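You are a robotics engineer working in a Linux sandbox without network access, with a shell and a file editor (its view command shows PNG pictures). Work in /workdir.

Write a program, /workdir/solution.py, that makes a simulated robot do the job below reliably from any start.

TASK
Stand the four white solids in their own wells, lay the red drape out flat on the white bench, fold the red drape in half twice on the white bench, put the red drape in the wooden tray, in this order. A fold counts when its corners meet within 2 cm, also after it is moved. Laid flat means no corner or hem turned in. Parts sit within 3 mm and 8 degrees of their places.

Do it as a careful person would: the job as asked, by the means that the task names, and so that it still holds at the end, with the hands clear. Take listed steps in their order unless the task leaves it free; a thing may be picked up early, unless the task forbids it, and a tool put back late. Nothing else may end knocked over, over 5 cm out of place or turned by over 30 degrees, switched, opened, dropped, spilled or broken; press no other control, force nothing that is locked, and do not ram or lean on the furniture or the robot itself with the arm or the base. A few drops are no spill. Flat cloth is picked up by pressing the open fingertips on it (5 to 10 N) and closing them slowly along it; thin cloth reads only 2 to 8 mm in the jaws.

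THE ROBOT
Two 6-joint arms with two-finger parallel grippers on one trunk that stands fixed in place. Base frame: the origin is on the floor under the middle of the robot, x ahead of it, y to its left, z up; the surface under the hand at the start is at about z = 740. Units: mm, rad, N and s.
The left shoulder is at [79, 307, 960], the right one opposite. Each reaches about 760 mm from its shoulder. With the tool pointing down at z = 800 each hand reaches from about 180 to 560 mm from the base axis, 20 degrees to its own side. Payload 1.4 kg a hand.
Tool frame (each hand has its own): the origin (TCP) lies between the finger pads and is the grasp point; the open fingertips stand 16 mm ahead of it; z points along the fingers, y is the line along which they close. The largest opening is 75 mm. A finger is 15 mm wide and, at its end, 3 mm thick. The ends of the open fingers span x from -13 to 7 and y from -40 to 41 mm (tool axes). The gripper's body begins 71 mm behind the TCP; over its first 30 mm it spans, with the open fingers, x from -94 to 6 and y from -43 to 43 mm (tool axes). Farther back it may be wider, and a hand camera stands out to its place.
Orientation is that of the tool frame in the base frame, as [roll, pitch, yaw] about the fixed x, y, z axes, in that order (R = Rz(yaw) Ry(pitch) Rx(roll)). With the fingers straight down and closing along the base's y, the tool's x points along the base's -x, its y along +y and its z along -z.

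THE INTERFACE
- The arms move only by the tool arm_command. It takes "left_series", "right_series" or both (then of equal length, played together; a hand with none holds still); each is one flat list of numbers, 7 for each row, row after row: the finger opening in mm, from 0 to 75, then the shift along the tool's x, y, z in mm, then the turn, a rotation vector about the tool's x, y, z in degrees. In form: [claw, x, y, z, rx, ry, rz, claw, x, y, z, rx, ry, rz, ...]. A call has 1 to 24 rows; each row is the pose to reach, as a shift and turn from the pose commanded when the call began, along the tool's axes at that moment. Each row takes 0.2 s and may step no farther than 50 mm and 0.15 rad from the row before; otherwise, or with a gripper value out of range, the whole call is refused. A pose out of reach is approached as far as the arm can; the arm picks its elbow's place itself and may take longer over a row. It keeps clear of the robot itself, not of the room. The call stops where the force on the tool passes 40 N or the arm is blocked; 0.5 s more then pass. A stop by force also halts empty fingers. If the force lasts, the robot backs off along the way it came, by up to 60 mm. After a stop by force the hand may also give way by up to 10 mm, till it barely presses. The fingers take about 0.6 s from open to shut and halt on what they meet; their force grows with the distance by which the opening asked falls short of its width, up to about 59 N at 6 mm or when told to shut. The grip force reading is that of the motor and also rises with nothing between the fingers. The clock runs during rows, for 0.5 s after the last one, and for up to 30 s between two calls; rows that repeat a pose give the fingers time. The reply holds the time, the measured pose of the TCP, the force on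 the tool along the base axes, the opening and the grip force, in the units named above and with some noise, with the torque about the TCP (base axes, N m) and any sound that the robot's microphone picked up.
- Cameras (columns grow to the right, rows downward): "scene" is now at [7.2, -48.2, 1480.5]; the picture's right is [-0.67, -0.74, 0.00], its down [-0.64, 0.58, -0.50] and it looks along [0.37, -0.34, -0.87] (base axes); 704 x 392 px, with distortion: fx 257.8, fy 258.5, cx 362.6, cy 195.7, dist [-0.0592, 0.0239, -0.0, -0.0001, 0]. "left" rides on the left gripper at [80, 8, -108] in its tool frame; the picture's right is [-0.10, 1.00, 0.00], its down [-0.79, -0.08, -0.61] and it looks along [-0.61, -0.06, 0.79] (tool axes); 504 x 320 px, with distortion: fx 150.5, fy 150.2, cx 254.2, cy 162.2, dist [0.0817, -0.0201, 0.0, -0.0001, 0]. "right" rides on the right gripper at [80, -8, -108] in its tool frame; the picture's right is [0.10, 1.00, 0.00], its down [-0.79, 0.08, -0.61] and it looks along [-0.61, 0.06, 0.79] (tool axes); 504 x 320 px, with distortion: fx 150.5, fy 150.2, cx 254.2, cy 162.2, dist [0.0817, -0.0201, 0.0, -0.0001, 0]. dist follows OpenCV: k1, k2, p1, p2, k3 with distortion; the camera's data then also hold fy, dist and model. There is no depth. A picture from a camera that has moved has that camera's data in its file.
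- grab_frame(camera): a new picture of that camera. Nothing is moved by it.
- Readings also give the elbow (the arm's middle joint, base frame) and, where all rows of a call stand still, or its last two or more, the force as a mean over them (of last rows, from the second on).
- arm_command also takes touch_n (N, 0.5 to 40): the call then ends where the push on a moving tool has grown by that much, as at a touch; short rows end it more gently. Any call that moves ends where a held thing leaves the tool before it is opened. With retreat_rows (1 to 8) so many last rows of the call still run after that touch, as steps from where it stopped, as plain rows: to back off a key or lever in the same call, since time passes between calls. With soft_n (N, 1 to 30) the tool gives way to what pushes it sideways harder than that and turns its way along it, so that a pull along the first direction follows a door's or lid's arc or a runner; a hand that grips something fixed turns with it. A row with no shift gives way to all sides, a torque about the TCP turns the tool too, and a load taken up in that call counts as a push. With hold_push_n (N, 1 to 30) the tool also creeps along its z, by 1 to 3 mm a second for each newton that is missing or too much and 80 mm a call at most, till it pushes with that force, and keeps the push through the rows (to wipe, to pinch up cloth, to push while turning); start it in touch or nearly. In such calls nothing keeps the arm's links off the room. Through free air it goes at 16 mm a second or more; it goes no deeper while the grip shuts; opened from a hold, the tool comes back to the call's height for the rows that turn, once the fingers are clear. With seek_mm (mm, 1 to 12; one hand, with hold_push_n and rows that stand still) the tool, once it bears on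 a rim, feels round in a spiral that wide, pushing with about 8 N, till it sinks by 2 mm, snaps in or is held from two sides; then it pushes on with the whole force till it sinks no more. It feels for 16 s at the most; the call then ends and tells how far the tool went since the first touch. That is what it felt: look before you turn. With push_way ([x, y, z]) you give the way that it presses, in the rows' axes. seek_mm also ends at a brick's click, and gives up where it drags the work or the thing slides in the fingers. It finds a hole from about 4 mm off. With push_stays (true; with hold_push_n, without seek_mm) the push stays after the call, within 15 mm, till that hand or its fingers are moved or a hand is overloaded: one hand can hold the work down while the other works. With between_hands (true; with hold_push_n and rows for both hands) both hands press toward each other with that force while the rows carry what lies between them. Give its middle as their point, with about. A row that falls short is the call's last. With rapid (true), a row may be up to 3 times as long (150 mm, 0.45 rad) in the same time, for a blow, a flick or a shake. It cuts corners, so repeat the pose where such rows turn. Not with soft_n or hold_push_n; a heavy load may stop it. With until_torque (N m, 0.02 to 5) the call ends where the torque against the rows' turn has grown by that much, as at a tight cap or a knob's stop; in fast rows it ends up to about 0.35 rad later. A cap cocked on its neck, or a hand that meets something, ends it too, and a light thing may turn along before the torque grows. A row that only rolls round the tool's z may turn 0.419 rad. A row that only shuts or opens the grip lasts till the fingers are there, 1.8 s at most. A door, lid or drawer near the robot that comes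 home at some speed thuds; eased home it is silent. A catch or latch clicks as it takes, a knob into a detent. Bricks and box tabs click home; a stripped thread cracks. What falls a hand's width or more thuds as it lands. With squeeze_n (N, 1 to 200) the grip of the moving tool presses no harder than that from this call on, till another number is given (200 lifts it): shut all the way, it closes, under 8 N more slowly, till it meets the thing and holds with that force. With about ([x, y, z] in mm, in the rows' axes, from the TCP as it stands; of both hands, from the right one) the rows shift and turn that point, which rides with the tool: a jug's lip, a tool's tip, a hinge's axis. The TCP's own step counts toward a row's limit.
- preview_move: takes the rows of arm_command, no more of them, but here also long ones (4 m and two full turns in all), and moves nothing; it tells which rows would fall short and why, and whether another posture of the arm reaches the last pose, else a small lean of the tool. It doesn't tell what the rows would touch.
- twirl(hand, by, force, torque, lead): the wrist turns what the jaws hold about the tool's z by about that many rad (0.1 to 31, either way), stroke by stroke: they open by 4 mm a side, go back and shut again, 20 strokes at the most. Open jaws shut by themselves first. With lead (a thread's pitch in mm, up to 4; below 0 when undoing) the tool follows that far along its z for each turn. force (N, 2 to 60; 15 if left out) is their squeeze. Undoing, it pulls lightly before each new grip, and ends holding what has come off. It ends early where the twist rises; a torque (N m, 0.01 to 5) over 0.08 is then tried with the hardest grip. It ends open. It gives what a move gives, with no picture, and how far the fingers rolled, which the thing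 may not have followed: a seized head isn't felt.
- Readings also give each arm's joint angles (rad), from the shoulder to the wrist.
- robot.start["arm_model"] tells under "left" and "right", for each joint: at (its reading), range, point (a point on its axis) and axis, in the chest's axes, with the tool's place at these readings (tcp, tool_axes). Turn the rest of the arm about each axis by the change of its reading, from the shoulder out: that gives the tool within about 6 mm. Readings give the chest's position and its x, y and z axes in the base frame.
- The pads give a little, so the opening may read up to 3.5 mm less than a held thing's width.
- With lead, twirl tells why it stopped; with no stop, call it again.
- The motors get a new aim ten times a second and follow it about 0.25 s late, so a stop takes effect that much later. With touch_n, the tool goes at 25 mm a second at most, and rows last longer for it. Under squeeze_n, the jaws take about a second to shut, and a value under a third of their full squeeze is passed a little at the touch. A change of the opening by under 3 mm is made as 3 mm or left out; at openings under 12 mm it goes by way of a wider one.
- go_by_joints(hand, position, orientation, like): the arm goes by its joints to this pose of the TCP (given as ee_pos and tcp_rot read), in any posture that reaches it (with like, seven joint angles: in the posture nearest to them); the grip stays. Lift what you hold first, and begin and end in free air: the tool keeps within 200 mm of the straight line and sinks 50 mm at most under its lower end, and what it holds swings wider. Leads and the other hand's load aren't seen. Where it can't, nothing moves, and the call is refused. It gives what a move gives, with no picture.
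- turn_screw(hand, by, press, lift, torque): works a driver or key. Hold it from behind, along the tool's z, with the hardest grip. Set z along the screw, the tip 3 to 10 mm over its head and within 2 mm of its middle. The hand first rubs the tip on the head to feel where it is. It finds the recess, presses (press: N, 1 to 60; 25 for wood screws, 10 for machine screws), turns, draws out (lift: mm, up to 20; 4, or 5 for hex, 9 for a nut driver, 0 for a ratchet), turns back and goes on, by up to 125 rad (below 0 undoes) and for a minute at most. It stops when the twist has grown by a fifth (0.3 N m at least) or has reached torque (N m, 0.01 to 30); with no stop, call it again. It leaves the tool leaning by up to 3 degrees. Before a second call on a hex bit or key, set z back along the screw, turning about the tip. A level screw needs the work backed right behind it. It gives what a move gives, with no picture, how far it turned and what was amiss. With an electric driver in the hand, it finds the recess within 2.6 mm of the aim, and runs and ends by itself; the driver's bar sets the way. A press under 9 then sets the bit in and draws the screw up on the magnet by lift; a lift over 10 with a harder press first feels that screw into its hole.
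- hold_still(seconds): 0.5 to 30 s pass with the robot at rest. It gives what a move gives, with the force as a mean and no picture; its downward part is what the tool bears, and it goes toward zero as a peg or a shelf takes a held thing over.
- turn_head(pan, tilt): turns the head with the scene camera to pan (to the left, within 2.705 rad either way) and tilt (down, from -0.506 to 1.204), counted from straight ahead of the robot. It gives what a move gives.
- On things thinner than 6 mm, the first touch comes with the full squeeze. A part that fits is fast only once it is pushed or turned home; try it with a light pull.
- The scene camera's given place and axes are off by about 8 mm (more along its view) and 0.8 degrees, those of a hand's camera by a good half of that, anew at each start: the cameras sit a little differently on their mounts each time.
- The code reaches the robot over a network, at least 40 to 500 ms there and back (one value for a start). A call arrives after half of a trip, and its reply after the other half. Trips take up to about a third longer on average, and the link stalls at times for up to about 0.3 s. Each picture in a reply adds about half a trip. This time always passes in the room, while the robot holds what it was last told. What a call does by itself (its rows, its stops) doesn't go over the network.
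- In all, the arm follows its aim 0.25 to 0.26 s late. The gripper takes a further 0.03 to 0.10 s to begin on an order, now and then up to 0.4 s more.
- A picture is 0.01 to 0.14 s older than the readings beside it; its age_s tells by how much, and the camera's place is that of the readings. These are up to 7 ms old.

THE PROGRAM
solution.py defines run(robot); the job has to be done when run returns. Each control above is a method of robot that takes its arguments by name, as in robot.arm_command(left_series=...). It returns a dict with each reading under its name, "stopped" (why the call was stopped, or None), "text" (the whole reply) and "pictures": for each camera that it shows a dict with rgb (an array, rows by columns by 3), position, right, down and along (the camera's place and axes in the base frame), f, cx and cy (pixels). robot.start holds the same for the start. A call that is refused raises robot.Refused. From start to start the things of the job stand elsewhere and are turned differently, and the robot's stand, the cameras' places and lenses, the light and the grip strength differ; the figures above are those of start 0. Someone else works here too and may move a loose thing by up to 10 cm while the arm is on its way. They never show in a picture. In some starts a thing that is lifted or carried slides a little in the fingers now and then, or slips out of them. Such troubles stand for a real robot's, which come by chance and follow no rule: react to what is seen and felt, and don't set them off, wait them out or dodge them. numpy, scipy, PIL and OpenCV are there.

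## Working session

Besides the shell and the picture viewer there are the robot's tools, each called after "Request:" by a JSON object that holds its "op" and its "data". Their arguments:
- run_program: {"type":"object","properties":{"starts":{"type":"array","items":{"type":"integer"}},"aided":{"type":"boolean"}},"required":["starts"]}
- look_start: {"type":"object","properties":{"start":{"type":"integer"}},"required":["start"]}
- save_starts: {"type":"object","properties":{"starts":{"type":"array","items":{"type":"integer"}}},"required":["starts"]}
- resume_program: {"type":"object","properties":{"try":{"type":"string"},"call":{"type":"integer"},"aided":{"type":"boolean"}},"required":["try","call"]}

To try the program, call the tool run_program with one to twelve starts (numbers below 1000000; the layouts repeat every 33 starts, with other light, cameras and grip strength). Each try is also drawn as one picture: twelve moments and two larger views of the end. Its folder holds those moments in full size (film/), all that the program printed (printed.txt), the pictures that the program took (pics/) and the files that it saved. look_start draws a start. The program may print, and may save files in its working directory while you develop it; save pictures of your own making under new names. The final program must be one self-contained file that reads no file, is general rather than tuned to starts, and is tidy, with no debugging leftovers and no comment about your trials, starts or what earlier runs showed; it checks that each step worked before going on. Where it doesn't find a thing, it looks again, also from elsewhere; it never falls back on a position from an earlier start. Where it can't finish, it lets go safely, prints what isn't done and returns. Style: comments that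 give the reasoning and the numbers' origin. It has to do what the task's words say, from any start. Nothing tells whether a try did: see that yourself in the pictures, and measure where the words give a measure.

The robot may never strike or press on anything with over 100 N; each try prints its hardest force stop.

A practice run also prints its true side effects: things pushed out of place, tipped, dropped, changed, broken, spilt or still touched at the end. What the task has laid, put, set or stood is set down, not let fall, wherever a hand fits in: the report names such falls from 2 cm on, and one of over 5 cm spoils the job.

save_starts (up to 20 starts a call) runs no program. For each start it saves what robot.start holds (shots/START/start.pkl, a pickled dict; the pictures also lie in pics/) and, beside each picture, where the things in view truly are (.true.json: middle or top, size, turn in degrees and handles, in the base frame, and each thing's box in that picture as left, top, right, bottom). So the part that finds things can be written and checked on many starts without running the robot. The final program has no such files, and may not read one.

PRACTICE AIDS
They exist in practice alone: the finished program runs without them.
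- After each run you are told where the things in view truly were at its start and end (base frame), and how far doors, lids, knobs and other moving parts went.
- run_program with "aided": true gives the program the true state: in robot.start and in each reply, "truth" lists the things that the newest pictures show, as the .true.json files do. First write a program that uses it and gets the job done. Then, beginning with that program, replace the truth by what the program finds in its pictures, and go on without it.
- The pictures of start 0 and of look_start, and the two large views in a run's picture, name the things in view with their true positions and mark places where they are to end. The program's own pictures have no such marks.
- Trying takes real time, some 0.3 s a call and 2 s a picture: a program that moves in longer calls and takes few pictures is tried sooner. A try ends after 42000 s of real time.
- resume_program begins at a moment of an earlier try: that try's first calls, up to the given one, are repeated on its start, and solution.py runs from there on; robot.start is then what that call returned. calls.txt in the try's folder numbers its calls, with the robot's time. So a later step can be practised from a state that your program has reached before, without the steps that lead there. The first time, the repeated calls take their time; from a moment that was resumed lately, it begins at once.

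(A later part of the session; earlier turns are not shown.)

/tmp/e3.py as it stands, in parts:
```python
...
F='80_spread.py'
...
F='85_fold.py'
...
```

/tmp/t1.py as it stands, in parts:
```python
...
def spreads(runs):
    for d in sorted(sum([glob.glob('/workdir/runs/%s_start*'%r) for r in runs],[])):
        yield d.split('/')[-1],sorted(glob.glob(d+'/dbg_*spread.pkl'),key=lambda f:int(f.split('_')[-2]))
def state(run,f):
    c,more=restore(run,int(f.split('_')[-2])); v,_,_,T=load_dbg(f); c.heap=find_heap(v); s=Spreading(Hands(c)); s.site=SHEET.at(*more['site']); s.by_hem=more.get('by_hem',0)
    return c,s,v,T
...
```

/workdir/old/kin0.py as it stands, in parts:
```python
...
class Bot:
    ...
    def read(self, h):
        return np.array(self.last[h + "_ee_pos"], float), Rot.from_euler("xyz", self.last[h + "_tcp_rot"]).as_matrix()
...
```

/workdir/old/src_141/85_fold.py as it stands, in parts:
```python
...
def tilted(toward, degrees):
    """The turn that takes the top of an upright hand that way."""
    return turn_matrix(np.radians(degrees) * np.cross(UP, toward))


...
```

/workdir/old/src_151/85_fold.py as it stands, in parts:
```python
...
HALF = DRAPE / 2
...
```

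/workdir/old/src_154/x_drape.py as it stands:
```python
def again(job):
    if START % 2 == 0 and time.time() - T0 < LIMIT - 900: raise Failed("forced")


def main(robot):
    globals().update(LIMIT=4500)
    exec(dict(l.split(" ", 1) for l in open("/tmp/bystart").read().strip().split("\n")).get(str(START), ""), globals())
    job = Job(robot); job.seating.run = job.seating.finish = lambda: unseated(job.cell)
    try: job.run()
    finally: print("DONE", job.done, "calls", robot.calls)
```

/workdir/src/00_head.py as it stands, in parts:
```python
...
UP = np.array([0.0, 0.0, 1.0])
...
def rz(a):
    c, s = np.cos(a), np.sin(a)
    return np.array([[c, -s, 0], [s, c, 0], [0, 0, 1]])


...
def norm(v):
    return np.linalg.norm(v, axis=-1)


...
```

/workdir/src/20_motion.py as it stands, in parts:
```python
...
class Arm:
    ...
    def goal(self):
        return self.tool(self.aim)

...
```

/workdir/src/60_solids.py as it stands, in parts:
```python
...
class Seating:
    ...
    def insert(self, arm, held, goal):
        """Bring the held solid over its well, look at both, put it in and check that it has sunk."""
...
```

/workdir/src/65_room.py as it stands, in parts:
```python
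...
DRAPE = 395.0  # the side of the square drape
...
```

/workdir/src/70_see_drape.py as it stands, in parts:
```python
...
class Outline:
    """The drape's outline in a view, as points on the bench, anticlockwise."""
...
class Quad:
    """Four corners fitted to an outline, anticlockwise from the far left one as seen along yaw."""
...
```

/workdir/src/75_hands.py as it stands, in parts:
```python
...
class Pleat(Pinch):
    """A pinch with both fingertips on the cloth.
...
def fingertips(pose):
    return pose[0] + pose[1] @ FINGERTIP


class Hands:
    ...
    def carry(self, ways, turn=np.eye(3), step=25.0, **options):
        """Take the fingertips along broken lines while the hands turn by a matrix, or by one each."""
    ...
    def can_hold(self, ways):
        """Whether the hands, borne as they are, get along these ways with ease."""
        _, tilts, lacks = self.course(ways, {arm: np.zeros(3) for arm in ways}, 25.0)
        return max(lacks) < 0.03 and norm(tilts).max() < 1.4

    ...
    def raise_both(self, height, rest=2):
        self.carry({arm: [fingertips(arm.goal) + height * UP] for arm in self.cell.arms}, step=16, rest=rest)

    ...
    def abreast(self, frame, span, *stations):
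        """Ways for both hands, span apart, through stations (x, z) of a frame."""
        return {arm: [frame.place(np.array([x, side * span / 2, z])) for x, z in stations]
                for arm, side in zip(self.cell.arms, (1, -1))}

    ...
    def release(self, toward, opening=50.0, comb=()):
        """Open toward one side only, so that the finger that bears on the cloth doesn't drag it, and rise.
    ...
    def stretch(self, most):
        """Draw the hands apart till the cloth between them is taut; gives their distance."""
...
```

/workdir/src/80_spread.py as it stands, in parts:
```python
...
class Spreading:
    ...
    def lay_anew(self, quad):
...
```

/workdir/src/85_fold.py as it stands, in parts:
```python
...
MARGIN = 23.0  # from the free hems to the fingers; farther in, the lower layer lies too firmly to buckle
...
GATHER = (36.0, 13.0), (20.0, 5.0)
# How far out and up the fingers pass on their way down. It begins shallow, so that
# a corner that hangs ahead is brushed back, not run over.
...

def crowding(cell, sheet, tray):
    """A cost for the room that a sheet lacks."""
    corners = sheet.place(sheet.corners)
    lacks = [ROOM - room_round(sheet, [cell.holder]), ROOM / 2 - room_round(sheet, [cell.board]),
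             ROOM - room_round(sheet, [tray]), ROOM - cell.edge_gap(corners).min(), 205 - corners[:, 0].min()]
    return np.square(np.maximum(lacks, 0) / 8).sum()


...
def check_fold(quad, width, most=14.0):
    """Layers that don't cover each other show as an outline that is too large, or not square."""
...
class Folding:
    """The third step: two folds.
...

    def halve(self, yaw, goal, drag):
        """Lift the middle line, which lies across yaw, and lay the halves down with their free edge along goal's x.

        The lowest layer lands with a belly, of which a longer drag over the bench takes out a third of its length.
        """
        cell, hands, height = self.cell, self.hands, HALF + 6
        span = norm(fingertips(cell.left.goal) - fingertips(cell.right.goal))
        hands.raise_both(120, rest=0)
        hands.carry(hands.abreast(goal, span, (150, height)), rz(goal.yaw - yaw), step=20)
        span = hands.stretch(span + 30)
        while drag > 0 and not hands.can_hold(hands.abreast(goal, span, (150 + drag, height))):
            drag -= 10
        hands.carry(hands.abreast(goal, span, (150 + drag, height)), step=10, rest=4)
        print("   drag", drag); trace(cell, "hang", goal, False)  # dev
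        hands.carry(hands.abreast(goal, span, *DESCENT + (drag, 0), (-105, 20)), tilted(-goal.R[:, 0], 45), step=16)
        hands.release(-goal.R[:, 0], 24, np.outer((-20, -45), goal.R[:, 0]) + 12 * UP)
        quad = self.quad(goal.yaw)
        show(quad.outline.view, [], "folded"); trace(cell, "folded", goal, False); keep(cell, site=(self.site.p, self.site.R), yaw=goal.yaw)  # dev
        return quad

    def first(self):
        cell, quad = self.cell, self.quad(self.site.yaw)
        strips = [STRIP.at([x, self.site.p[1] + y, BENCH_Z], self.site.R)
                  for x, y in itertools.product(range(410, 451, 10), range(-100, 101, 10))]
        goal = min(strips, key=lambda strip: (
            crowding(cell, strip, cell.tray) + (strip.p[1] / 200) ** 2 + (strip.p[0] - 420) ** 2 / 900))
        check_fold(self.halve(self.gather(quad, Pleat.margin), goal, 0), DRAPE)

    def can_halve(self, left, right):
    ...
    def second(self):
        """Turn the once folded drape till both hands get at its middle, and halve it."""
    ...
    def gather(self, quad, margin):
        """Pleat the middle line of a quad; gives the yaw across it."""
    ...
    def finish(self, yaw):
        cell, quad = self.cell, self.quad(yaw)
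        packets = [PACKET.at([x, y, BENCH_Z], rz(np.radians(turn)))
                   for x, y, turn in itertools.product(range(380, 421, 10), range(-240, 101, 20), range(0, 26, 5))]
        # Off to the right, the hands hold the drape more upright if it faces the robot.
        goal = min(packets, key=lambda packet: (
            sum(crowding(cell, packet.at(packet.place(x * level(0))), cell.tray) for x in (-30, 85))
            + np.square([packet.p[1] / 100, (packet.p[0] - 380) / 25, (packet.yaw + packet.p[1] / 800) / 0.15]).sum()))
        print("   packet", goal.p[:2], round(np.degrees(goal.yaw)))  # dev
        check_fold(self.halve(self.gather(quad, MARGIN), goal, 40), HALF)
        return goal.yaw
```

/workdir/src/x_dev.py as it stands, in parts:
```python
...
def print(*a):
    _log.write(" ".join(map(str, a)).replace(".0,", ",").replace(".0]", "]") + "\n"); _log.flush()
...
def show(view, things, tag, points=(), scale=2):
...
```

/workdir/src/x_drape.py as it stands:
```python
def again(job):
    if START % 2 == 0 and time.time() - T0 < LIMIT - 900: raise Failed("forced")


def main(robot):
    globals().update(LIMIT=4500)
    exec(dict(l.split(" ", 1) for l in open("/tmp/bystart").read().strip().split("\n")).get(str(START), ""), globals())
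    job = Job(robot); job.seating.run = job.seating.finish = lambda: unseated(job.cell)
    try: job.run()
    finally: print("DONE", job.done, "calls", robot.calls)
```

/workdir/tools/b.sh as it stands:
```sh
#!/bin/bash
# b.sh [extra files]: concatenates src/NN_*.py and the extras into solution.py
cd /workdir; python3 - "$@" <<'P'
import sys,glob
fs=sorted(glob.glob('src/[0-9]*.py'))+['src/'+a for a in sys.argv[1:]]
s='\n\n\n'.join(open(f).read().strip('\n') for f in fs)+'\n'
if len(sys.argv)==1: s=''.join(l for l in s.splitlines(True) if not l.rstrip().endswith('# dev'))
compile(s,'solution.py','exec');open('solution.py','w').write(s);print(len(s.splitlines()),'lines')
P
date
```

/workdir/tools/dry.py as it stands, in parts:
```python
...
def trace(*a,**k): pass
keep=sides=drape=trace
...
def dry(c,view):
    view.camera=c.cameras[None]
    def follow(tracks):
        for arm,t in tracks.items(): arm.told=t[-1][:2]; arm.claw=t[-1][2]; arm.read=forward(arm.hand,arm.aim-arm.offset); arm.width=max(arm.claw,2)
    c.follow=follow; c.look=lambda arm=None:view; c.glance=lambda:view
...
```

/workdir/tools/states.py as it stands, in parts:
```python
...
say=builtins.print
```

```bash
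cd /workdir
python3 - <<'P'
import sys; sys.path.insert(0,'tools')
from sub import sub, between
s=open('src/85_fold.py').read()
a=s.index('# How far out and up the fingers pass'); b=s.index('def crowding')
s=s[:a]+'HELD_AT = HALF + 6  # the height of the fingertips at which the lifted halves hang just clear\n\n\n'+s[b:]
a=s.index('    def halve('); b=s.index('    def first(self)')
s=s[:a]+'''    def lift(self, yaw, goal):
        """Lift the middle line, which lies across yaw, over the far side of goal; gives its length when taut."""
        hands = self.hands
        span = norm(fingertips(self.cell.left.goal) - fingertips(self.cell.right.goal))
        hands.raise_both(120, rest=0)
        hands.carry(hands.abreast(goal, span, (150, HELD_AT)), rz(goal.yaw - yaw), step=20)
        return hands.stretch(span + 30)

    def leave(self, goal):
        """Let go of the fold, and look at what has been laid."""
        self.hands.release(-goal.R[:, 0], 24, np.outer((-20, -45), goal.R[:, 0]) + 12 * UP)
        quad = self.quad(goal.yaw)
        show(quad.outline.view, [], "folded"); trace(self.cell, "folded", goal, False); keep(self.cell, site=(self.site.p, self.site.R), yaw=goal.yaw)  # dev
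        return quad

'''+s[b:]
s=s.replace('''        check_fold(self.halve(self.gather(quad, Pleat.margin), goal, 0), DRAPE)
''','''        span = self.lift(self.gather(quad, Pleat.margin), goal)
        hands.carry(hands.abreast(goal, span, (150, HELD_AT)), step=10, rest=4)
        trace(cell, "hang", goal, False)  # dev
        # The way down begins shallow, so that a corner that hangs ahead is brushed back, not run over.
        hands.carry(hands.abreast(goal, span, (135, 186), (55, 152), (-42, 42), (-62, 20), (-105, 20)),
                    tilted(-goal.R[:, 0], 45), step=16)
        check_fold(self.leave(goal), DRAPE)
''').replace('''        cell, quad = self.cell, self.quad(self.site.yaw)
        strips''','''        cell, hands, quad = self.cell, self.hands, self.quad(self.site.yaw)
        strips''')
s=s.replace('''        check_fold(self.halve(self.gather(quad, MARGIN), goal, 40), HALF)
''','''        # Four layers hang fanned out by some 40 mm, the less from a slack fold and from hands that lean the way they go.
        span = self.lift(self.gather(quad, MARGIN), goal) - 10
        hands.carry(hands.abreast(goal, span, (170, HELD_AT + 10)), tilted(-goal.R[:, 0], 45), step=14, rest=0)
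        x = next((x for x in (240, 220, 200) if hands.can_hold(hands.abreast(goal, span, (x, HELD_AT)))), 180)
        hands.carry(hands.abreast(goal, span, (x, HELD_AT + 10), (x, HELD_AT)), step=14, rest=5)
        print("   from", x); trace(cell, "hang", goal, False)  # dev
        # The lowest layer lands with a belly, of which a drag over the bench takes out a third of its length.
        descent = np.array([(-10, 182), (-60, 168), (-120, 156), (-260, 36), (-275, 20)]) + (x, 0)
        hands.carry(hands.abreast(goal, span, *descent, (-105, 20)), step=16)
        check_fold(self.leave(goal), HALF)
''').replace('''        cell, quad = self.cell, self.quad(yaw)
        packets''','''        cell, hands, quad = self.cell, self.hands, self.quad(yaw)
        packets''').replace("for x in (-30, 85))","for x in (-30, 120))")
open('src/85_fold.py','w').write(s)
P
tools/b.sh x_dev.py x_drape.py; python3 tools/names.py; cat tools/dry.py | head -70
```

```text
3297 lines
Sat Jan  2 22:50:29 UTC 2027
unused ['inframe', 'restore', 'variant']
exec(open('/workdir/tools/states.py').read())
# dry run with a robot that does what it is told
def trace(*a,**k): pass
keep=sides=drape=trace
class Fake:
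    class Refused(Exception): pass
def dry(c,view):
    view.camera=c.cameras[None]
    def follow(tracks):
        for arm,t in tracks.items(): arm.told=t[-1][:2]; arm.claw=t[-1][2]; arm.read=forward(arm.hand,arm.aim-arm.offset); arm.width=max(arm.claw,2)
    c.follow=follow; c.look=lambda arm=None:view; c.glance=lambda:view
for run,call in (('151_start2',None),('151_start16',None)):
    f=dict(spreads([run[:3]]))[run][0]; c,s,v,T=state(run,f); dry(c,v); s.lay_anew(Quad(Outline(v),0)); say('lay ok',[fingertips(a.goal) for a in c.arms])
c,s,v,T=state('151_start2','/workdir/runs/151_start2/dbg_117_spread.pkl'); dry(c,v); s.run(); F=Folding(s.hands,s.site)
for step in (F.first,lambda:F.finish(0.)):
    try: step()
    except Failed as e: say(e)
j=Job.__new__(Job); j.cell=c; j.done=4; j.seating=Seating(c); c.shift=lambda t,g:(say('shift',g.p-c.homes[t.name].p),c.note_moved(t,g)); t=time.time(); j.put_back(c.tray); say(time.time()-t)
```

```bash
cd /workdir && time python3 tools/dry.py 2>&1 | tail -30; cat tools/plans.py; cat tools/states.py
```

```text
lay ok [array([737.66, 380.65, 872.2 ]), array([701.79,  -8.55, 875.06])]
lay ok [array([682.02, -91.64, 879.92]), array([ 687.76, -459.92,  860.89])]
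the corners of the fold do not meet
the corners of the fold do not meet
shift [0. 0. 0.]
8.121602296829224
"""plans.py layouts...: plans the site anew and draws it"""
exec(open('/workdir/tools/states.py').read())
ims=[]
for s in map(int,sys.argv[1:]):
    c=cell_of(s); t=time.time()
    for a in c.arms: a.wall = c.bench.R[:, 0], c.bench.R[:, 0] @ c.bench.p + c.bench.across / 2
    try:
        site,goals=plan_site(c); say(s,site.p[:2],round(np.degrees(site.yaw)),'%.2f'%site_cost(c,site),[(g.p-k.p)[:2].round().tolist() for k,g in goals.items()],'%.0fs'%(time.time()-t),flush=True)
        im=plan_picture(c,[(site,(0,0,255))]+[(g,(0,160,0)) for g in goals.values()])[:,100:]
    except Failed as e: say(s,e); im=plan_picture(c)[:,100:]
    im=im.copy(); cv2.putText(im,str(s),(5,15),0,.5,(0,0,0)); ims.append(im)
ims+=[ims[0]*0]*(-len(ims)%4)
cv2.imwrite('/workdir/v/a%s.png'%sys.argv[1],np.vstack([np.hstack(ims[i:i+4]) for i in range(0,len(ims),4)]))
exec(open('/workdir/tools/cells.py').read())
import builtins,re
def print(*a): pass
def is_corner(p): return ''
def restore(run,call):
    d=pickle.load(open("/workdir/runs/%s/keep_%03d.pkl"%(run,call),"rb")); r=R0(); r.start=pickle.load(open("/workdir/shots/0/start.pkl","rb")); c=Cell(r)
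    for o,s in zip(c.arms+list(c.cameras.values()),d["arms"]+d["cams"]): o.__dict__.update(s)
    for k,s in d["things"].items(): o=copy.copy(HOLDER); o.__dict__.update(s); setattr(c,k,o)
    shapes={s.name:s for s in SOLIDS+[HOLDER,TRAY]}
    c.solids={k:shapes[k].at(*v) for k,v in d["solids"].items()}; c.homes={k:shapes[k].at(*v) for k,v in d["homes"].items()}; c.seated=d["seated"]
    return c,d["more"]
def spreads(runs):
    for d in sorted(sum([glob.glob('/workdir/runs/%s_start*'%r) for r in runs],[])):
        yield d.split('/')[-1],sorted(glob.glob(d+'/dbg_*spread.pkl'),key=lambda f:int(f.split('_')[-2]))
def state(run,f):
    c,more=restore(run,int(f.split('_')[-2])); v,_,_,T=load_dbg(f); c.heap=find_heap(v); s=Spreading(Hands(c)); s.site=SHEET.at(*more['site']); s.by_hem=more.get('by_hem',0)
    return c,s,v,T
say=builtins.print
real	0m18.319s
user	0m18.236s
sys	0m0.159s
```

```bash
cd /workdir && cat > tools/dry2.py <<'E'
"""dry2.py run:start...: dry lays from all saved states, and the second fold"""
exec(open('/workdir/tools/dry.py').read().split("for run,call in")[0])
import traceback
for a in sys.argv[1:]:
    run='%s_start%s'%tuple(a.split(':'))
    for f in dict(spreads([run[:3]]))[run][::2]:
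        try:
            c,s,v,T=state(run,f); dry(c,v); q=Quad(Outline(v),s.site.yaw); ch=s.choose; out=[]
            s.choose=lambda q:out.append(ch(q)) or out[0]
            t=time.time(); s.lay_anew(q); say(run,f[-14:-11],'ok',[type(g.pinch).__name__ for g in out[0][0]],out[0][2],'%.0fs'%(time.time()-t),flush=True)
        except Failed as e: say(run,f[-14:-11],'Failed',e)
        except Exception: say(traceback.format_exc())
    for f in sorted(glob.glob('/workdir/runs/%s/dbg_*_folded.pkl'%run))[:1]:
        c,s,v,T=state(run,f); dry(c,v); F=Folding(s.hands,s.site); t=time.time()
        try: F.second()
        except Failed as e: say(run,'second',e,'%.0fs'%(time.time()-t))
E
(python3 tools/dry2.py 153:24 153:25 > /tmp/d1.txt 2>&1 &  python3 tools/dry2.py 153:8 153:21 153:0 > /tmp/d2.txt 2>&1; wait); cat /tmp/d1.txt /tmp/d2.txt
```

```text
153_start24 072 ok ['Pinch', 'Pinch'] False 5s
153_start24 122 ok ['Pinch', 'CornerPleat'] False 5s
153_start24 173 ok ['CornerPleat', 'CornerPleat'] False 6s
153_start24 222 ok ['CornerPleat', 'Pinch'] False 5s
153_start24 275 ok ['Pinch', 'Pinch'] False 6s
153_start24 343 ok ['Pinch', 'Pinch'] False 7s
153_start24 395 ok ['Dab', 'Dab'] False 1s
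153_start24 444 ok ['Pinch', 'CornerPleat'] False 5s
153_start25 053 ok ['CornerPleat', 'Pinch'] False 3s
153_start25 115 ok ['DiagonalPleat', 'DiagonalPleat'] True 4s
153_start25 205 ok ['Pinch', 'Pinch'] False 3s
153_start25 260 ok ['CornerPleat', 'CornerPleat'] False 3s
153_start25 314 ok ['DiagonalPleat', 'DiagonalPleat'] True 4s
153_start25 369 ok ['Pinch', 'CornerPleat'] False 2s
153_start25 417 ok ['DiagonalPleat', 'DiagonalPleat'] True 4s
153_start25 second the corners of the fold do not meet 6s
153_start8 058 ok ['CornerPleat', 'Pinch'] False 3s
153_start8 113 ok ['DiagonalPleat', 'DiagonalPleat'] True 3s
153_start8 169 ok ['DiagonalPleat', 'DiagonalPleat'] True 3s
153_start8 238 ok ['MiddlePleat', 'MiddlePleat'] False 2s
153_start8 301 ok ['Pinch', 'CornerPleat'] False 3s
153_start8 347 ok ['DiagonalPleat', 'DiagonalPleat'] True 3s
153_start8 402 ok ['Pinch', 'CornerPleat'] False 3s
153_start21 062 ok ['CornerPleat', 'Pinch'] False 3s
153_start21 117 ok ['DiagonalPleat', 'DiagonalPleat'] True 3s
153_start21 175 ok ['CornerPleat', 'CornerPleat'] False 2s
153_start21 227 ok ['CornerPleat', 'CornerPleat'] False 2s
153_start21 274 ok ['DiagonalPleat', 'DiagonalPleat'] True 3s
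153_start21 second the corners of the fold do not meet 3s
153_start0 064 ok ['CornerPleat', 'Pinch'] False 4s
153_start0 127 ok ['DiagonalPleat', 'DiagonalPleat'] True 3s
153_start0 243 ok ['Pinch', 'CornerPleat'] False 5s
153_start0 295 ok ['Dab', 'Dab'] False 1s
153_start0 348 ok ['MiddlePleat', 'MiddlePleat'] False 4s
153_start0 403 ok ['DiagonalPleat', 'DiagonalPleat'] True 3s
153_start0 second there is no room for the second fold 4s
```

```bash
cd /workdir && sed -i '1i def again(job): pass' src/x_drape.py && tools/b.sh x_dev.py x_drape.py
```

```text
3298 lines
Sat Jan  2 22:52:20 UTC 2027
```

Request:
{"op": "run_program", "data": {"starts": [8,17,22,24,25,21,0,4,12,26,29,31], "aided": true}}

```text
start 8: the program ran to its end; ended at 1239 s after 544 calls; force stops 0; side effects: drape tray was pushed out of place; drape is still touched; picture: runs/163_start8/film.png
truly, at the start (base frame, mm): wooden holder middle [496.0, 481.0, 752.0], turned 59.0 degrees; white cube middle [223.0, 565.0, 770.0], turned -101.0 degrees; white cylinder middle [326.0, 507.0, 783.0], turned 50.0 degrees; white six-sided prism middle [317.0, 632.0, 779.0], turned -101.0 degrees; white ball middle [239.0, 647.0, 774.0], turned -101.0 degrees; red drape middle [423.0, 198.0, 763.0], its own corners [[479.0, 216.0, 741.0], [354.0, 290.0, 741.0], [411.0, 169.0, 741.0], [533.0, 114.0, 745.0]], 20% lying open; drape tray top [358.0, -39.0, 745.0], turned -81.0 degrees; wooden tray middle [358.0, -39.0, 754.0], turned -81.0 degrees; parts board middle [270.0, 598.0, 747.0], turned -101.0 degrees
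truly, at the end (base frame, mm): wooden holder middle [496.0, 481.0, 752.0], turned 59.0 degrees; white cube middle [223.0, 565.0, 770.0], turned -101.0 degrees; white cylinder middle [326.0, 507.0, 783.0], turned 50.0 degrees; white six-sided prism middle [317.0, 632.0, 779.0], turned -101.0 degrees; white ball middle [239.0, 647.0, 774.0], turned -101.0 degrees; red drape middle [571.0, 98.0, 742.0], its own corners [[358.0, -60.0, 747.0], [675.0, -23.0, 749.0], [715.0, 257.0, 742.0], [435.0, 308.0, 754.0]], 87% lying open; white bench top [496.0, 240.0, 740.0], turned 90.0 degrees; drape tray top [358.0, -248.0, 745.0], turned -89.0 degrees; wooden tray middle [358.0, -248.0, 754.0], turned -89.0 degrees

start 17: the program ran to its end; ended at 1340 s after 526 calls; force stops 0; side effects: drape tray was pushed out of place; drape is still touched; picture: runs/163_start17/film.png
truly, at the start (base frame, mm): wooden holder middle [519.0, 490.0, 752.0], turned -80.0 degrees; white cube middle [237.0, 444.0, 770.0], turned -16.0 degrees; white cylinder middle [310.0, 382.0, 780.0], turned -139.0 degrees; white six-sided prism middle [355.0, 456.0, 776.0], turned 164.0 degrees; white ball middle [346.0, 527.0, 772.0], turned -108.0 degrees; red drape middle [449.0, 74.0, 763.0], its own corners [[497.0, 111.0, 741.0], [377.0, 179.0, 741.0], [445.0, 47.0, 747.0], [540.0, -10.0, 751.0]], 21% lying open; white bench top [496.0, 140.0, 740.0], turned 90.0 degrees; drape tray top [364.0, -207.0, 745.0], turned -72.0 degrees; parts board middle [268.0, 490.0, 747.0], turned -102.0 degrees; wooden tray middle [364.0, -207.0, 754.0], turned -72.0 degrees
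truly, at the end (base frame, mm): wooden holder middle [519.0, 490.0, 752.0], turned -80.0 degrees; white cube middle [235.0, 454.0, 770.0], turned -16.0 degrees; white cylinder middle [294.0, 402.0, 781.0], turned -143.0 degrees; white six-sided prism middle [356.0, 462.0, 775.0], turned 157.0 degrees; white ball middle [344.0, 537.0, 772.0], turned -107.0 degrees; red drape middle [522.0, 164.0, 745.0], its own corners [[635.0, 304.0, 749.0], [378.0, 130.0, 740.0], [613.0, -86.0, 742.0], [354.0, 170.0, 762.0]], 43% lying open; white bench top [496.0, 140.0, 740.0], turned 90.0 degrees; drape tray top [343.0, -281.0, 745.0], turned -70.0 degrees; parts board middle [266.0, 501.0, 747.0], turned -101.0 degrees

start 22: the program ran to its end; ended at 1264 s after 577 calls; force stops 0; side effects: drape tray was pushed out of place; drape is still touched; picture: runs/163_start22/film.png
truly, at the start (base frame, mm): wooden holder middle [509.0, 375.0, 752.0], turned 46.0 degrees; white cube middle [259.0, 423.0, 770.0], turned -74.0 degrees; white cylinder middle [346.0, 413.0, 783.0], turned -16.0 degrees; white six-sided prism middle [315.0, 492.0, 779.0], turned 1.0 degrees; white ball middle [216.0, 537.0, 772.0], turned 27.0 degrees; red drape middle [343.0, 108.0, 761.0], its own corners [[361.0, 133.0, 741.0], [255.0, 196.0, 741.0], [350.0, 43.0, 741.0], [438.0, 59.0, 741.0]], 20% lying open; white bench top [496.0, 140.0, 740.0], turned 90.0 degrees; drape tray top [378.0, -130.0, 745.0], turned -105.0 degrees; parts board middle [286.0, 475.0, 747.0], turned -74.0 degrees; wooden tray middle [378.0, -130.0, 754.0], turned -105.0 degrees
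truly, at the end (base frame, mm): wooden holder middle [509.0, 375.0, 752.0], turned 46.0 degrees; white cube middle [259.0, 423.0, 770.0], turned -74.0 degrees; white cylinder middle [346.0, 413.0, 783.0], turned -16.0 degrees; white six-sided prism middle [315.0, 492.0, 779.0], turned 1.0 degrees; white ball middle [216.0, 537.0, 772.0], turned 27.0 degrees; red drape middle [769.0, 15.0, 931.0], its own corners [[774.0, -161.0, 741.0], [752.0, -117.0, 1032.0], [770.0, 150.0, 1034.0], [806.0, 200.0, 760.0]], 13% lying open; white bench top [496.0, 140.0, 740.0], turned 90.0 degrees; drape tray top [355.0, -345.0, 745.0], turned -90.0 degrees

start 24: the program ran to its end; ended at 1399 s after 592 calls; force stops 0; side effects: drape tray was pushed out of place; drape is still touched; picture: runs/163_start24/film.png
truly, at the start (base frame, mm): wooden holder middle [662.0, -125.0, 752.0], turned -28.0 degrees; white cube middle [512.0, 66.0, 770.0], turned 73.0 degrees; white cylinder middle [580.0, 27.0, 783.0], turned -96.0 degrees; white six-sided prism middle [602.0, 104.0, 779.0], turned -24.0 degrees; white ball middle [491.0, -37.0, 764.0], turned 113.0 degrees; red drape middle [409.0, -275.0, 758.0], its own corners [[452.0, -277.0, 741.0], [420.0, -153.0, 742.0], [374.0, -276.0, 741.0], [434.0, -417.0, 741.0]], 23% lying open; white bench top [450.0, -323.0, 740.0], turned 45.0 degrees; wooden tray middle [93.0, -464.0, 754.0], turned -133.0 degrees; parts board middle [532.0, 65.0, 747.0], turned -121.0 degrees
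truly, at the end (base frame, mm): wooden holder middle [686.0, -32.0, 752.0], turned -29.0 degrees; white cube middle [512.0, 66.0, 770.0], turned 73.0 degrees; white cylinder middle [580.0, 27.0, 783.0], turned -96.0 degrees; white six-sided prism middle [602.0, 104.0, 779.0], turned -24.0 degrees; white ball middle [491.0, -37.0, 764.0], turned 113.0 degrees; red drape middle [454.0, -309.0, 897.0], its own corners [[403.0, -246.0, 1092.0], [423.0, -305.0, 800.0], [461.0, -256.0, 745.0], [405.0, -259.0, 811.0]], 8% lying open

start 25: the program ran to its end; ended at 695 s after 326 calls; force stops 0; side effects: none; picture: runs/163_start25/film.png
truly, at the start (base frame, mm): wooden holder middle [505.0, 603.0, 752.0], turned -71.0 degrees; white cube middle [228.0, 540.0, 770.0], turned -98.0 degrees; white cylinder middle [324.0, 528.0, 783.0], turned -11.0 degrees; white six-sided prism middle [328.0, 617.0, 779.0], turned -44.0 degrees; white ball middle [239.0, 623.0, 774.0], turned -98.0 degrees; red drape middle [363.0, 263.0, 761.0], its own corners [[378.0, 292.0, 741.0], [272.0, 344.0, 741.0], [380.0, 200.0, 741.0], [453.0, 199.0, 741.0]], 22% lying open; white bench top [496.0, 240.0, 740.0], turned 90.0 degrees; drape tray top [343.0, -56.0, 745.0], turned -91.0 degrees; wooden tray middle [343.0, -56.0, 754.0], turned -91.0 degrees; parts board middle [273.0, 576.0, 747.0], turned -98.0 degrees
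truly, at the end (base frame, mm): wooden holder middle [505.0, 603.0, 752.0], turned -71.0 degrees; white cube middle [228.0, 540.0, 770.0], turned -98.0 degrees; white cylinder middle [324.0, 528.0, 783.0], turned -11.0 degrees; white six-sided prism middle [328.0, 617.0, 779.0], turned -44.0 degrees; white ball middle [239.0, 623.0, 774.0], turned -98.0 degrees; red drape middle [355.0, -65.0, 748.0], its own corners [[441.0, -162.0, 749.0], [440.0, -166.0, 749.0], [445.0, -164.0, 746.0], [445.0, -162.0, 747.0]], 26% lying open; white bench top [496.0, 240.0, 740.0], turned 90.0 degrees; drape tray top [345.0, -55.0, 745.0], turned -91.0 degrees; parts board middle [273.0, 576.0, 747.0], turned -98.0 degrees

start 21: the program ran to its end; ended at 754 s after 334 calls; force stops 0; side effects: none; picture: runs/163_start21/film.png
truly, at the start (base frame, mm): wooden holder middle [526.0, 472.0, 752.0], turned -5.0 degrees; white cube middle [250.0, 425.0, 770.0], turned -76.0 degrees; white cylinder middle [328.0, 444.0, 783.0], turned -76.0 degrees; white six-sided prism middle [300.0, 514.0, 779.0], turned -121.0 degrees; white ball middle [230.0, 506.0, 774.0], turned -76.0 degrees; red drape middle [376.0, 95.0, 760.0], its own corners [[393.0, 128.0, 741.0], [284.0, 193.0, 741.0], [386.0, 21.0, 741.0], [491.0, 45.0, 741.0]], 23% lying open; white bench top [496.0, 140.0, 740.0], turned 90.0 degrees; drape tray top [385.0, -135.0, 745.0], turned -86.0 degrees; parts board middle [279.0, 475.0, 747.0], turned -76.0 degrees; wooden tray middle [385.0, -135.0, 754.0], turned -86.0 degrees
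truly, at the end (base frame, mm): wooden holder middle [526.0, 472.0, 752.0], turned -5.0 degrees; white cube middle [250.0, 425.0, 770.0], turned -76.0 degrees; white cylinder middle [328.0, 444.0, 783.0], turned -76.0 degrees; white six-sided prism middle [300.0, 514.0, 779.0], turned -121.0 degrees; white ball middle [230.0, 506.0, 774.0], turned -76.0 degrees; red drape middle [393.0, -142.0, 748.0], its own corners [[494.0, -220.0, 757.0], [493.0, -223.0, 749.0], [495.0, -232.0, 747.0], [497.0, -228.0, 747.0]], 25% lying open; white bench top [496.0, 140.0, 740.0], turned 90.0 degrees; drape tray top [390.0, -135.0, 745.0], turned -86.0 degrees; parts board middle [279.0, 475.0, 747.0], turned -76.0 degrees

start 0: the program ran to its end; ended at 1495 s after 390 calls; force stops 0; side effects: drape tray was pushed out of place; picture: runs/163_start0/film.png
truly, at the start (base frame, mm): wooden holder middle [661.0, -84.0, 752.0], turned -14.0 degrees; white cube middle [446.0, 107.0, 770.0], turned -65.0 degrees; white cylinder middle [517.0, 72.0, 783.0], turned -159.0 degrees; white six-sided prism middle [587.0, 165.0, 779.0], turned -21.0 degrees; white ball middle [507.0, 202.0, 774.0], turned -136.0 degrees; red drape middle [317.0, -185.0, 758.0], its own corners [[366.0, -192.0, 741.0], [332.0, -60.0, 741.0], [288.0, -206.0, 748.0], [332.0, -317.0, 741.0]], 23% lying open; white bench top [450.0, -252.0, 740.0], turned 45.0 degrees; parts board middle [504.0, 144.0, 747.0], turned -136.0 degrees; wooden tray middle [86.0, -474.0, 754.0], turned -145.0 degrees
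truly, at the end (base frame, mm): wooden holder middle [689.0, -6.0, 752.0], turned -15.0 degrees; white cube middle [446.0, 107.0, 770.0], turned -65.0 degrees; white cylinder middle [517.0, 72.0, 783.0], turned -159.0 degrees; white six-sided prism middle [587.0, 165.0, 779.0], turned -21.0 degrees; white ball middle [507.0, 202.0, 774.0], turned -136.0 degrees; red drape middle [360.0, -368.0, 749.0], its own corners [[477.0, -430.0, 746.0], [482.0, -429.0, 749.0], [480.0, -415.0, 746.0], [481.0, -412.0, 746.0]], 26% lying open; white bench top [450.0, -252.0, 740.0], turned 45.0 degrees; drape tray top [323.0, -388.0, 745.0], turned -150.0 degrees; wooden tray middle [323.0, -388.0, 754.0], turned -150.0 degrees

start 4: the program ran to its end; ended at 1449 s after 616 calls; force stops 0; side effects: drape is still touched; picture: runs/163_start4/film.png
truly, at the start (base frame, mm): wooden holder middle [675.0, -124.0, 752.0], turned -144.0 degrees; white cube middle [500.0, 125.0, 770.0], turned -140.0 degrees; white cylinder middle [552.0, 65.0, 783.0], turned -140.0 degrees; white six-sided prism middle [616.0, 119.0, 779.0], turned -140.0 degrees; white ball middle [564.0, 180.0, 774.0], turned -140.0 degrees; red drape middle [442.0, -210.0, 760.0], its own corners [[471.0, -201.0, 743.0], [428.0, -83.0, 741.0], [404.0, -267.0, 741.0], [458.0, -322.0, 741.0]], 24% lying open; white bench top [485.0, -287.0, 740.0], turned 45.0 degrees; wooden tray middle [97.0, -487.0, 754.0], turned -133.0 degrees
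truly, at the end (base frame, mm): wooden holder middle [766.0, -110.0, 752.0], turned -141.0 degrees; red drape middle [291.0, -337.0, 917.0], its own corners [[340.0, -537.0, 926.0], [228.0, -177.0, 913.0], [245.0, -139.0, 777.0], [355.0, -500.0, 762.0]], 9% lying open; wooden tray middle [67.0, -451.0, 754.0], turned -105.0 degrees

start 12: the program ran to its end; ended at 819 s after 407 calls; force stops 0; side effects: none; picture: runs/163_start12/film.png
truly, at the start (base frame, mm): wooden holder middle [694.0, -7.0, 752.0], turned -88.0 degrees; white cube middle [471.0, 70.0, 770.0], turned 42.0 degrees; white cylinder middle [548.0, 86.0, 783.0], turned 43.0 degrees; white six-sided prism middle [617.0, 148.0, 776.0], turned 62.0 degrees; white ball middle [525.0, 169.0, 774.0], turned -136.0 degrees; red drape middle [408.0, -255.0, 760.0], its own corners [[449.0, -245.0, 741.0], [424.0, -126.0, 741.0], [361.0, -336.0, 741.0], [458.0, -386.0, 741.0]], 25% lying open; white bench top [485.0, -287.0, 740.0], turned 45.0 degrees; wooden tray middle [138.0, -466.0, 754.0], turned -143.0 degrees; parts board middle [523.0, 111.0, 747.0], turned -136.0 degrees
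truly, at the end (base frame, mm): wooden holder middle [694.0, -7.0, 752.0], turned -88.0 degrees; white cube middle [471.0, 70.0, 770.0], turned 42.0 degrees; white cylinder middle [548.0, 86.0, 783.0], turned 43.0 degrees; white six-sided prism middle [617.0, 148.0, 776.0], turned 62.0 degrees; white ball middle [525.0, 169.0, 774.0], turned -136.0 degrees; red drape middle [146.0, -465.0, 748.0], its own corners [[277.0, -489.0, 748.0], [276.0, -496.0, 752.0], [276.0, -479.0, 746.0], [275.0, -482.0, 746.0]], 26% lying open; white bench top [485.0, -287.0, 740.0], turned 45.0 degrees; drape tray top [137.0, -467.0, 745.0], turned -143.0 degrees; wooden tray middle [137.0, -467.0, 754.0], turned -143.0 degrees

start 26: the program ran to its end; ended at 1225 s after 553 calls; force stops 0; side effects: drape tray was pushed out of place; drape is still touched; picture: runs/163_start26/film.png
truly, at the start (base frame, mm): wooden holder middle [496.0, 465.0, 752.0], turned 37.0 degrees; white cube middle [216.0, 437.0, 770.0], turned -90.0 degrees; white cylinder middle [281.0, 382.0, 780.0], turned -80.0 degrees; white six-sided prism middle [324.0, 530.0, 779.0], turned 24.0 degrees; white ball middle [243.0, 544.0, 772.0], turned 99.0 degrees; red drape middle [384.0, 79.0, 757.0], its own corners [[408.0, 122.0, 741.0], [298.0, 198.0, 741.0], [380.0, 8.0, 743.0], [506.0, -5.0, 741.0]], 27% lying open; white bench top [496.0, 140.0, 740.0], turned 90.0 degrees; drape tray top [307.0, -171.0, 745.0], turned -89.0 degrees; parts board middle [256.0, 479.0, 747.0], turned -90.0 degrees; wooden tray middle [307.0, -171.0, 754.0], turned -89.0 degrees
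truly, at the end (base frame, mm): wooden holder middle [496.0, 465.0, 752.0], turned 37.0 degrees; white cylinder middle [271.0, 382.0, 780.0], turned -91.0 degrees; white six-sided prism middle [324.0, 530.0, 779.0], turned 24.0 degrees; white ball middle [243.0, 544.0, 772.0], turned 99.0 degrees; red drape middle [436.0, 96.0, 741.0], its own corners [[212.0, -57.0, 745.0], [591.0, -126.0, 747.0], [663.0, 254.0, 741.0], [274.0, 316.0, 741.0]], 97% lying open; white bench top [496.0, 140.0, 740.0], turned 90.0 degrees; drape tray top [303.0, -257.0, 745.0], turned -89.0 degrees; wooden tray middle [303.0, -257.0, 754.0], turned -89.0 degrees; parts board middle [256.0, 480.0, 747.0], turned -90.0 degrees

start 29: the program ran to its end; ended at 646 s after 317 calls; force stops 0; side effects: none; picture: runs/163_start29/film.png
truly, at the start (base frame, mm): wooden holder middle [514.0, 439.0, 752.0], turned 97.0 degrees; white cube middle [220.0, 383.0, 770.0], turned -83.0 degrees; white cylinder middle [300.0, 415.0, 783.0], turned 70.0 degrees; white six-sided prism middle [287.0, 520.0, 779.0], turned 4.0 degrees; white ball middle [209.0, 504.0, 774.0], turned -93.0 degrees; red drape middle [389.0, 144.0, 763.0], its own corners [[405.0, 166.0, 740.0], [307.0, 237.0, 744.0], [390.0, 70.0, 741.0], [470.0, 76.0, 741.0]], 23% lying open; white bench top [496.0, 140.0, 740.0], turned 90.0 degrees; drape tray top [384.0, -134.0, 745.0], turned -79.0 degrees; parts board middle [247.0, 460.0, 747.0], turned -93.0 degrees; wooden tray middle [384.0, -134.0, 754.0], turned -79.0 degrees
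truly, at the end (base frame, mm): wooden holder middle [514.0, 439.0, 752.0], turned 97.0 degrees; white cube middle [220.0, 383.0, 770.0], turned -83.0 degrees; white cylinder middle [300.0, 415.0, 783.0], turned 70.0 degrees; white six-sided prism middle [287.0, 520.0, 779.0], turned 4.0 degrees; white ball middle [209.0, 504.0, 774.0], turned -93.0 degrees; red drape middle [396.0, -143.0, 748.0], its own corners [[497.0, -231.0, 749.0], [500.0, -229.0, 750.0], [504.0, -219.0, 746.0], [502.0, -219.0, 747.0]], 26% lying open; white bench top [496.0, 140.0, 740.0], turned 90.0 degrees; drape tray top [386.0, -131.0, 745.0], turned -79.0 degrees; parts board middle [247.0, 460.0, 747.0], turned -93.0 degrees

start 31: the program ran to its end; ended at 1629 s after 758 calls; force stops 0; side effects: drape tray was pushed out of place; drape is still touched; picture: runs/163_start31/film.png
truly, at the start (base frame, mm): wooden holder middle [516.0, 392.0, 752.0], turned 34.0 degrees; white cube middle [209.0, 425.0, 770.0], turned -90.0 degrees; white cylinder middle [288.0, 409.0, 783.0], turned -105.0 degrees; white six-sided prism middle [275.0, 517.0, 779.0], turned 13.0 degrees; white ball middle [208.0, 509.0, 774.0], turned -90.0 degrees; red drape middle [417.0, 179.0, 758.0], its own corners [[440.0, 211.0, 740.0], [346.0, 290.0, 741.0], [403.0, 123.0, 741.0], [544.0, 103.0, 742.0]], 26% lying open; white bench top [496.0, 140.0, 740.0], turned 90.0 degrees; drape tray top [397.0, -151.0, 745.0], turned -85.0 degrees; parts board middle [249.0, 467.0, 747.0], turned -90.0 degrees; wooden tray middle [397.0, -151.0, 754.0], turned -85.0 degrees
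truly, at the end (base frame, mm): wooden holder middle [516.0, 392.0, 752.0], turned 34.0 degrees; white cylinder middle [288.0, 409.0, 783.0], turned -105.0 degrees; white six-sided prism middle [275.0, 517.0, 779.0], turned 13.0 degrees; white ball middle [208.0, 509.0, 774.0], turned -90.0 degrees; red drape middle [431.0, 34.0, 741.0], its own corners [[231.0, 223.0, 745.0], [603.0, 224.0, 740.0], [631.0, -162.0, 742.0], [236.0, -158.0, 741.0]], 97% lying open; white bench top [496.0, 140.0, 740.0], turned 90.0 degrees; drape tray top [404.0, -340.0, 745.0], turned -89.0 degrees; wooden tray middle [404.0, -340.0, 754.0], turned -89.0 degrees; parts board middle [249.0, 467.0, 747.0], turned -90.0 degrees
```

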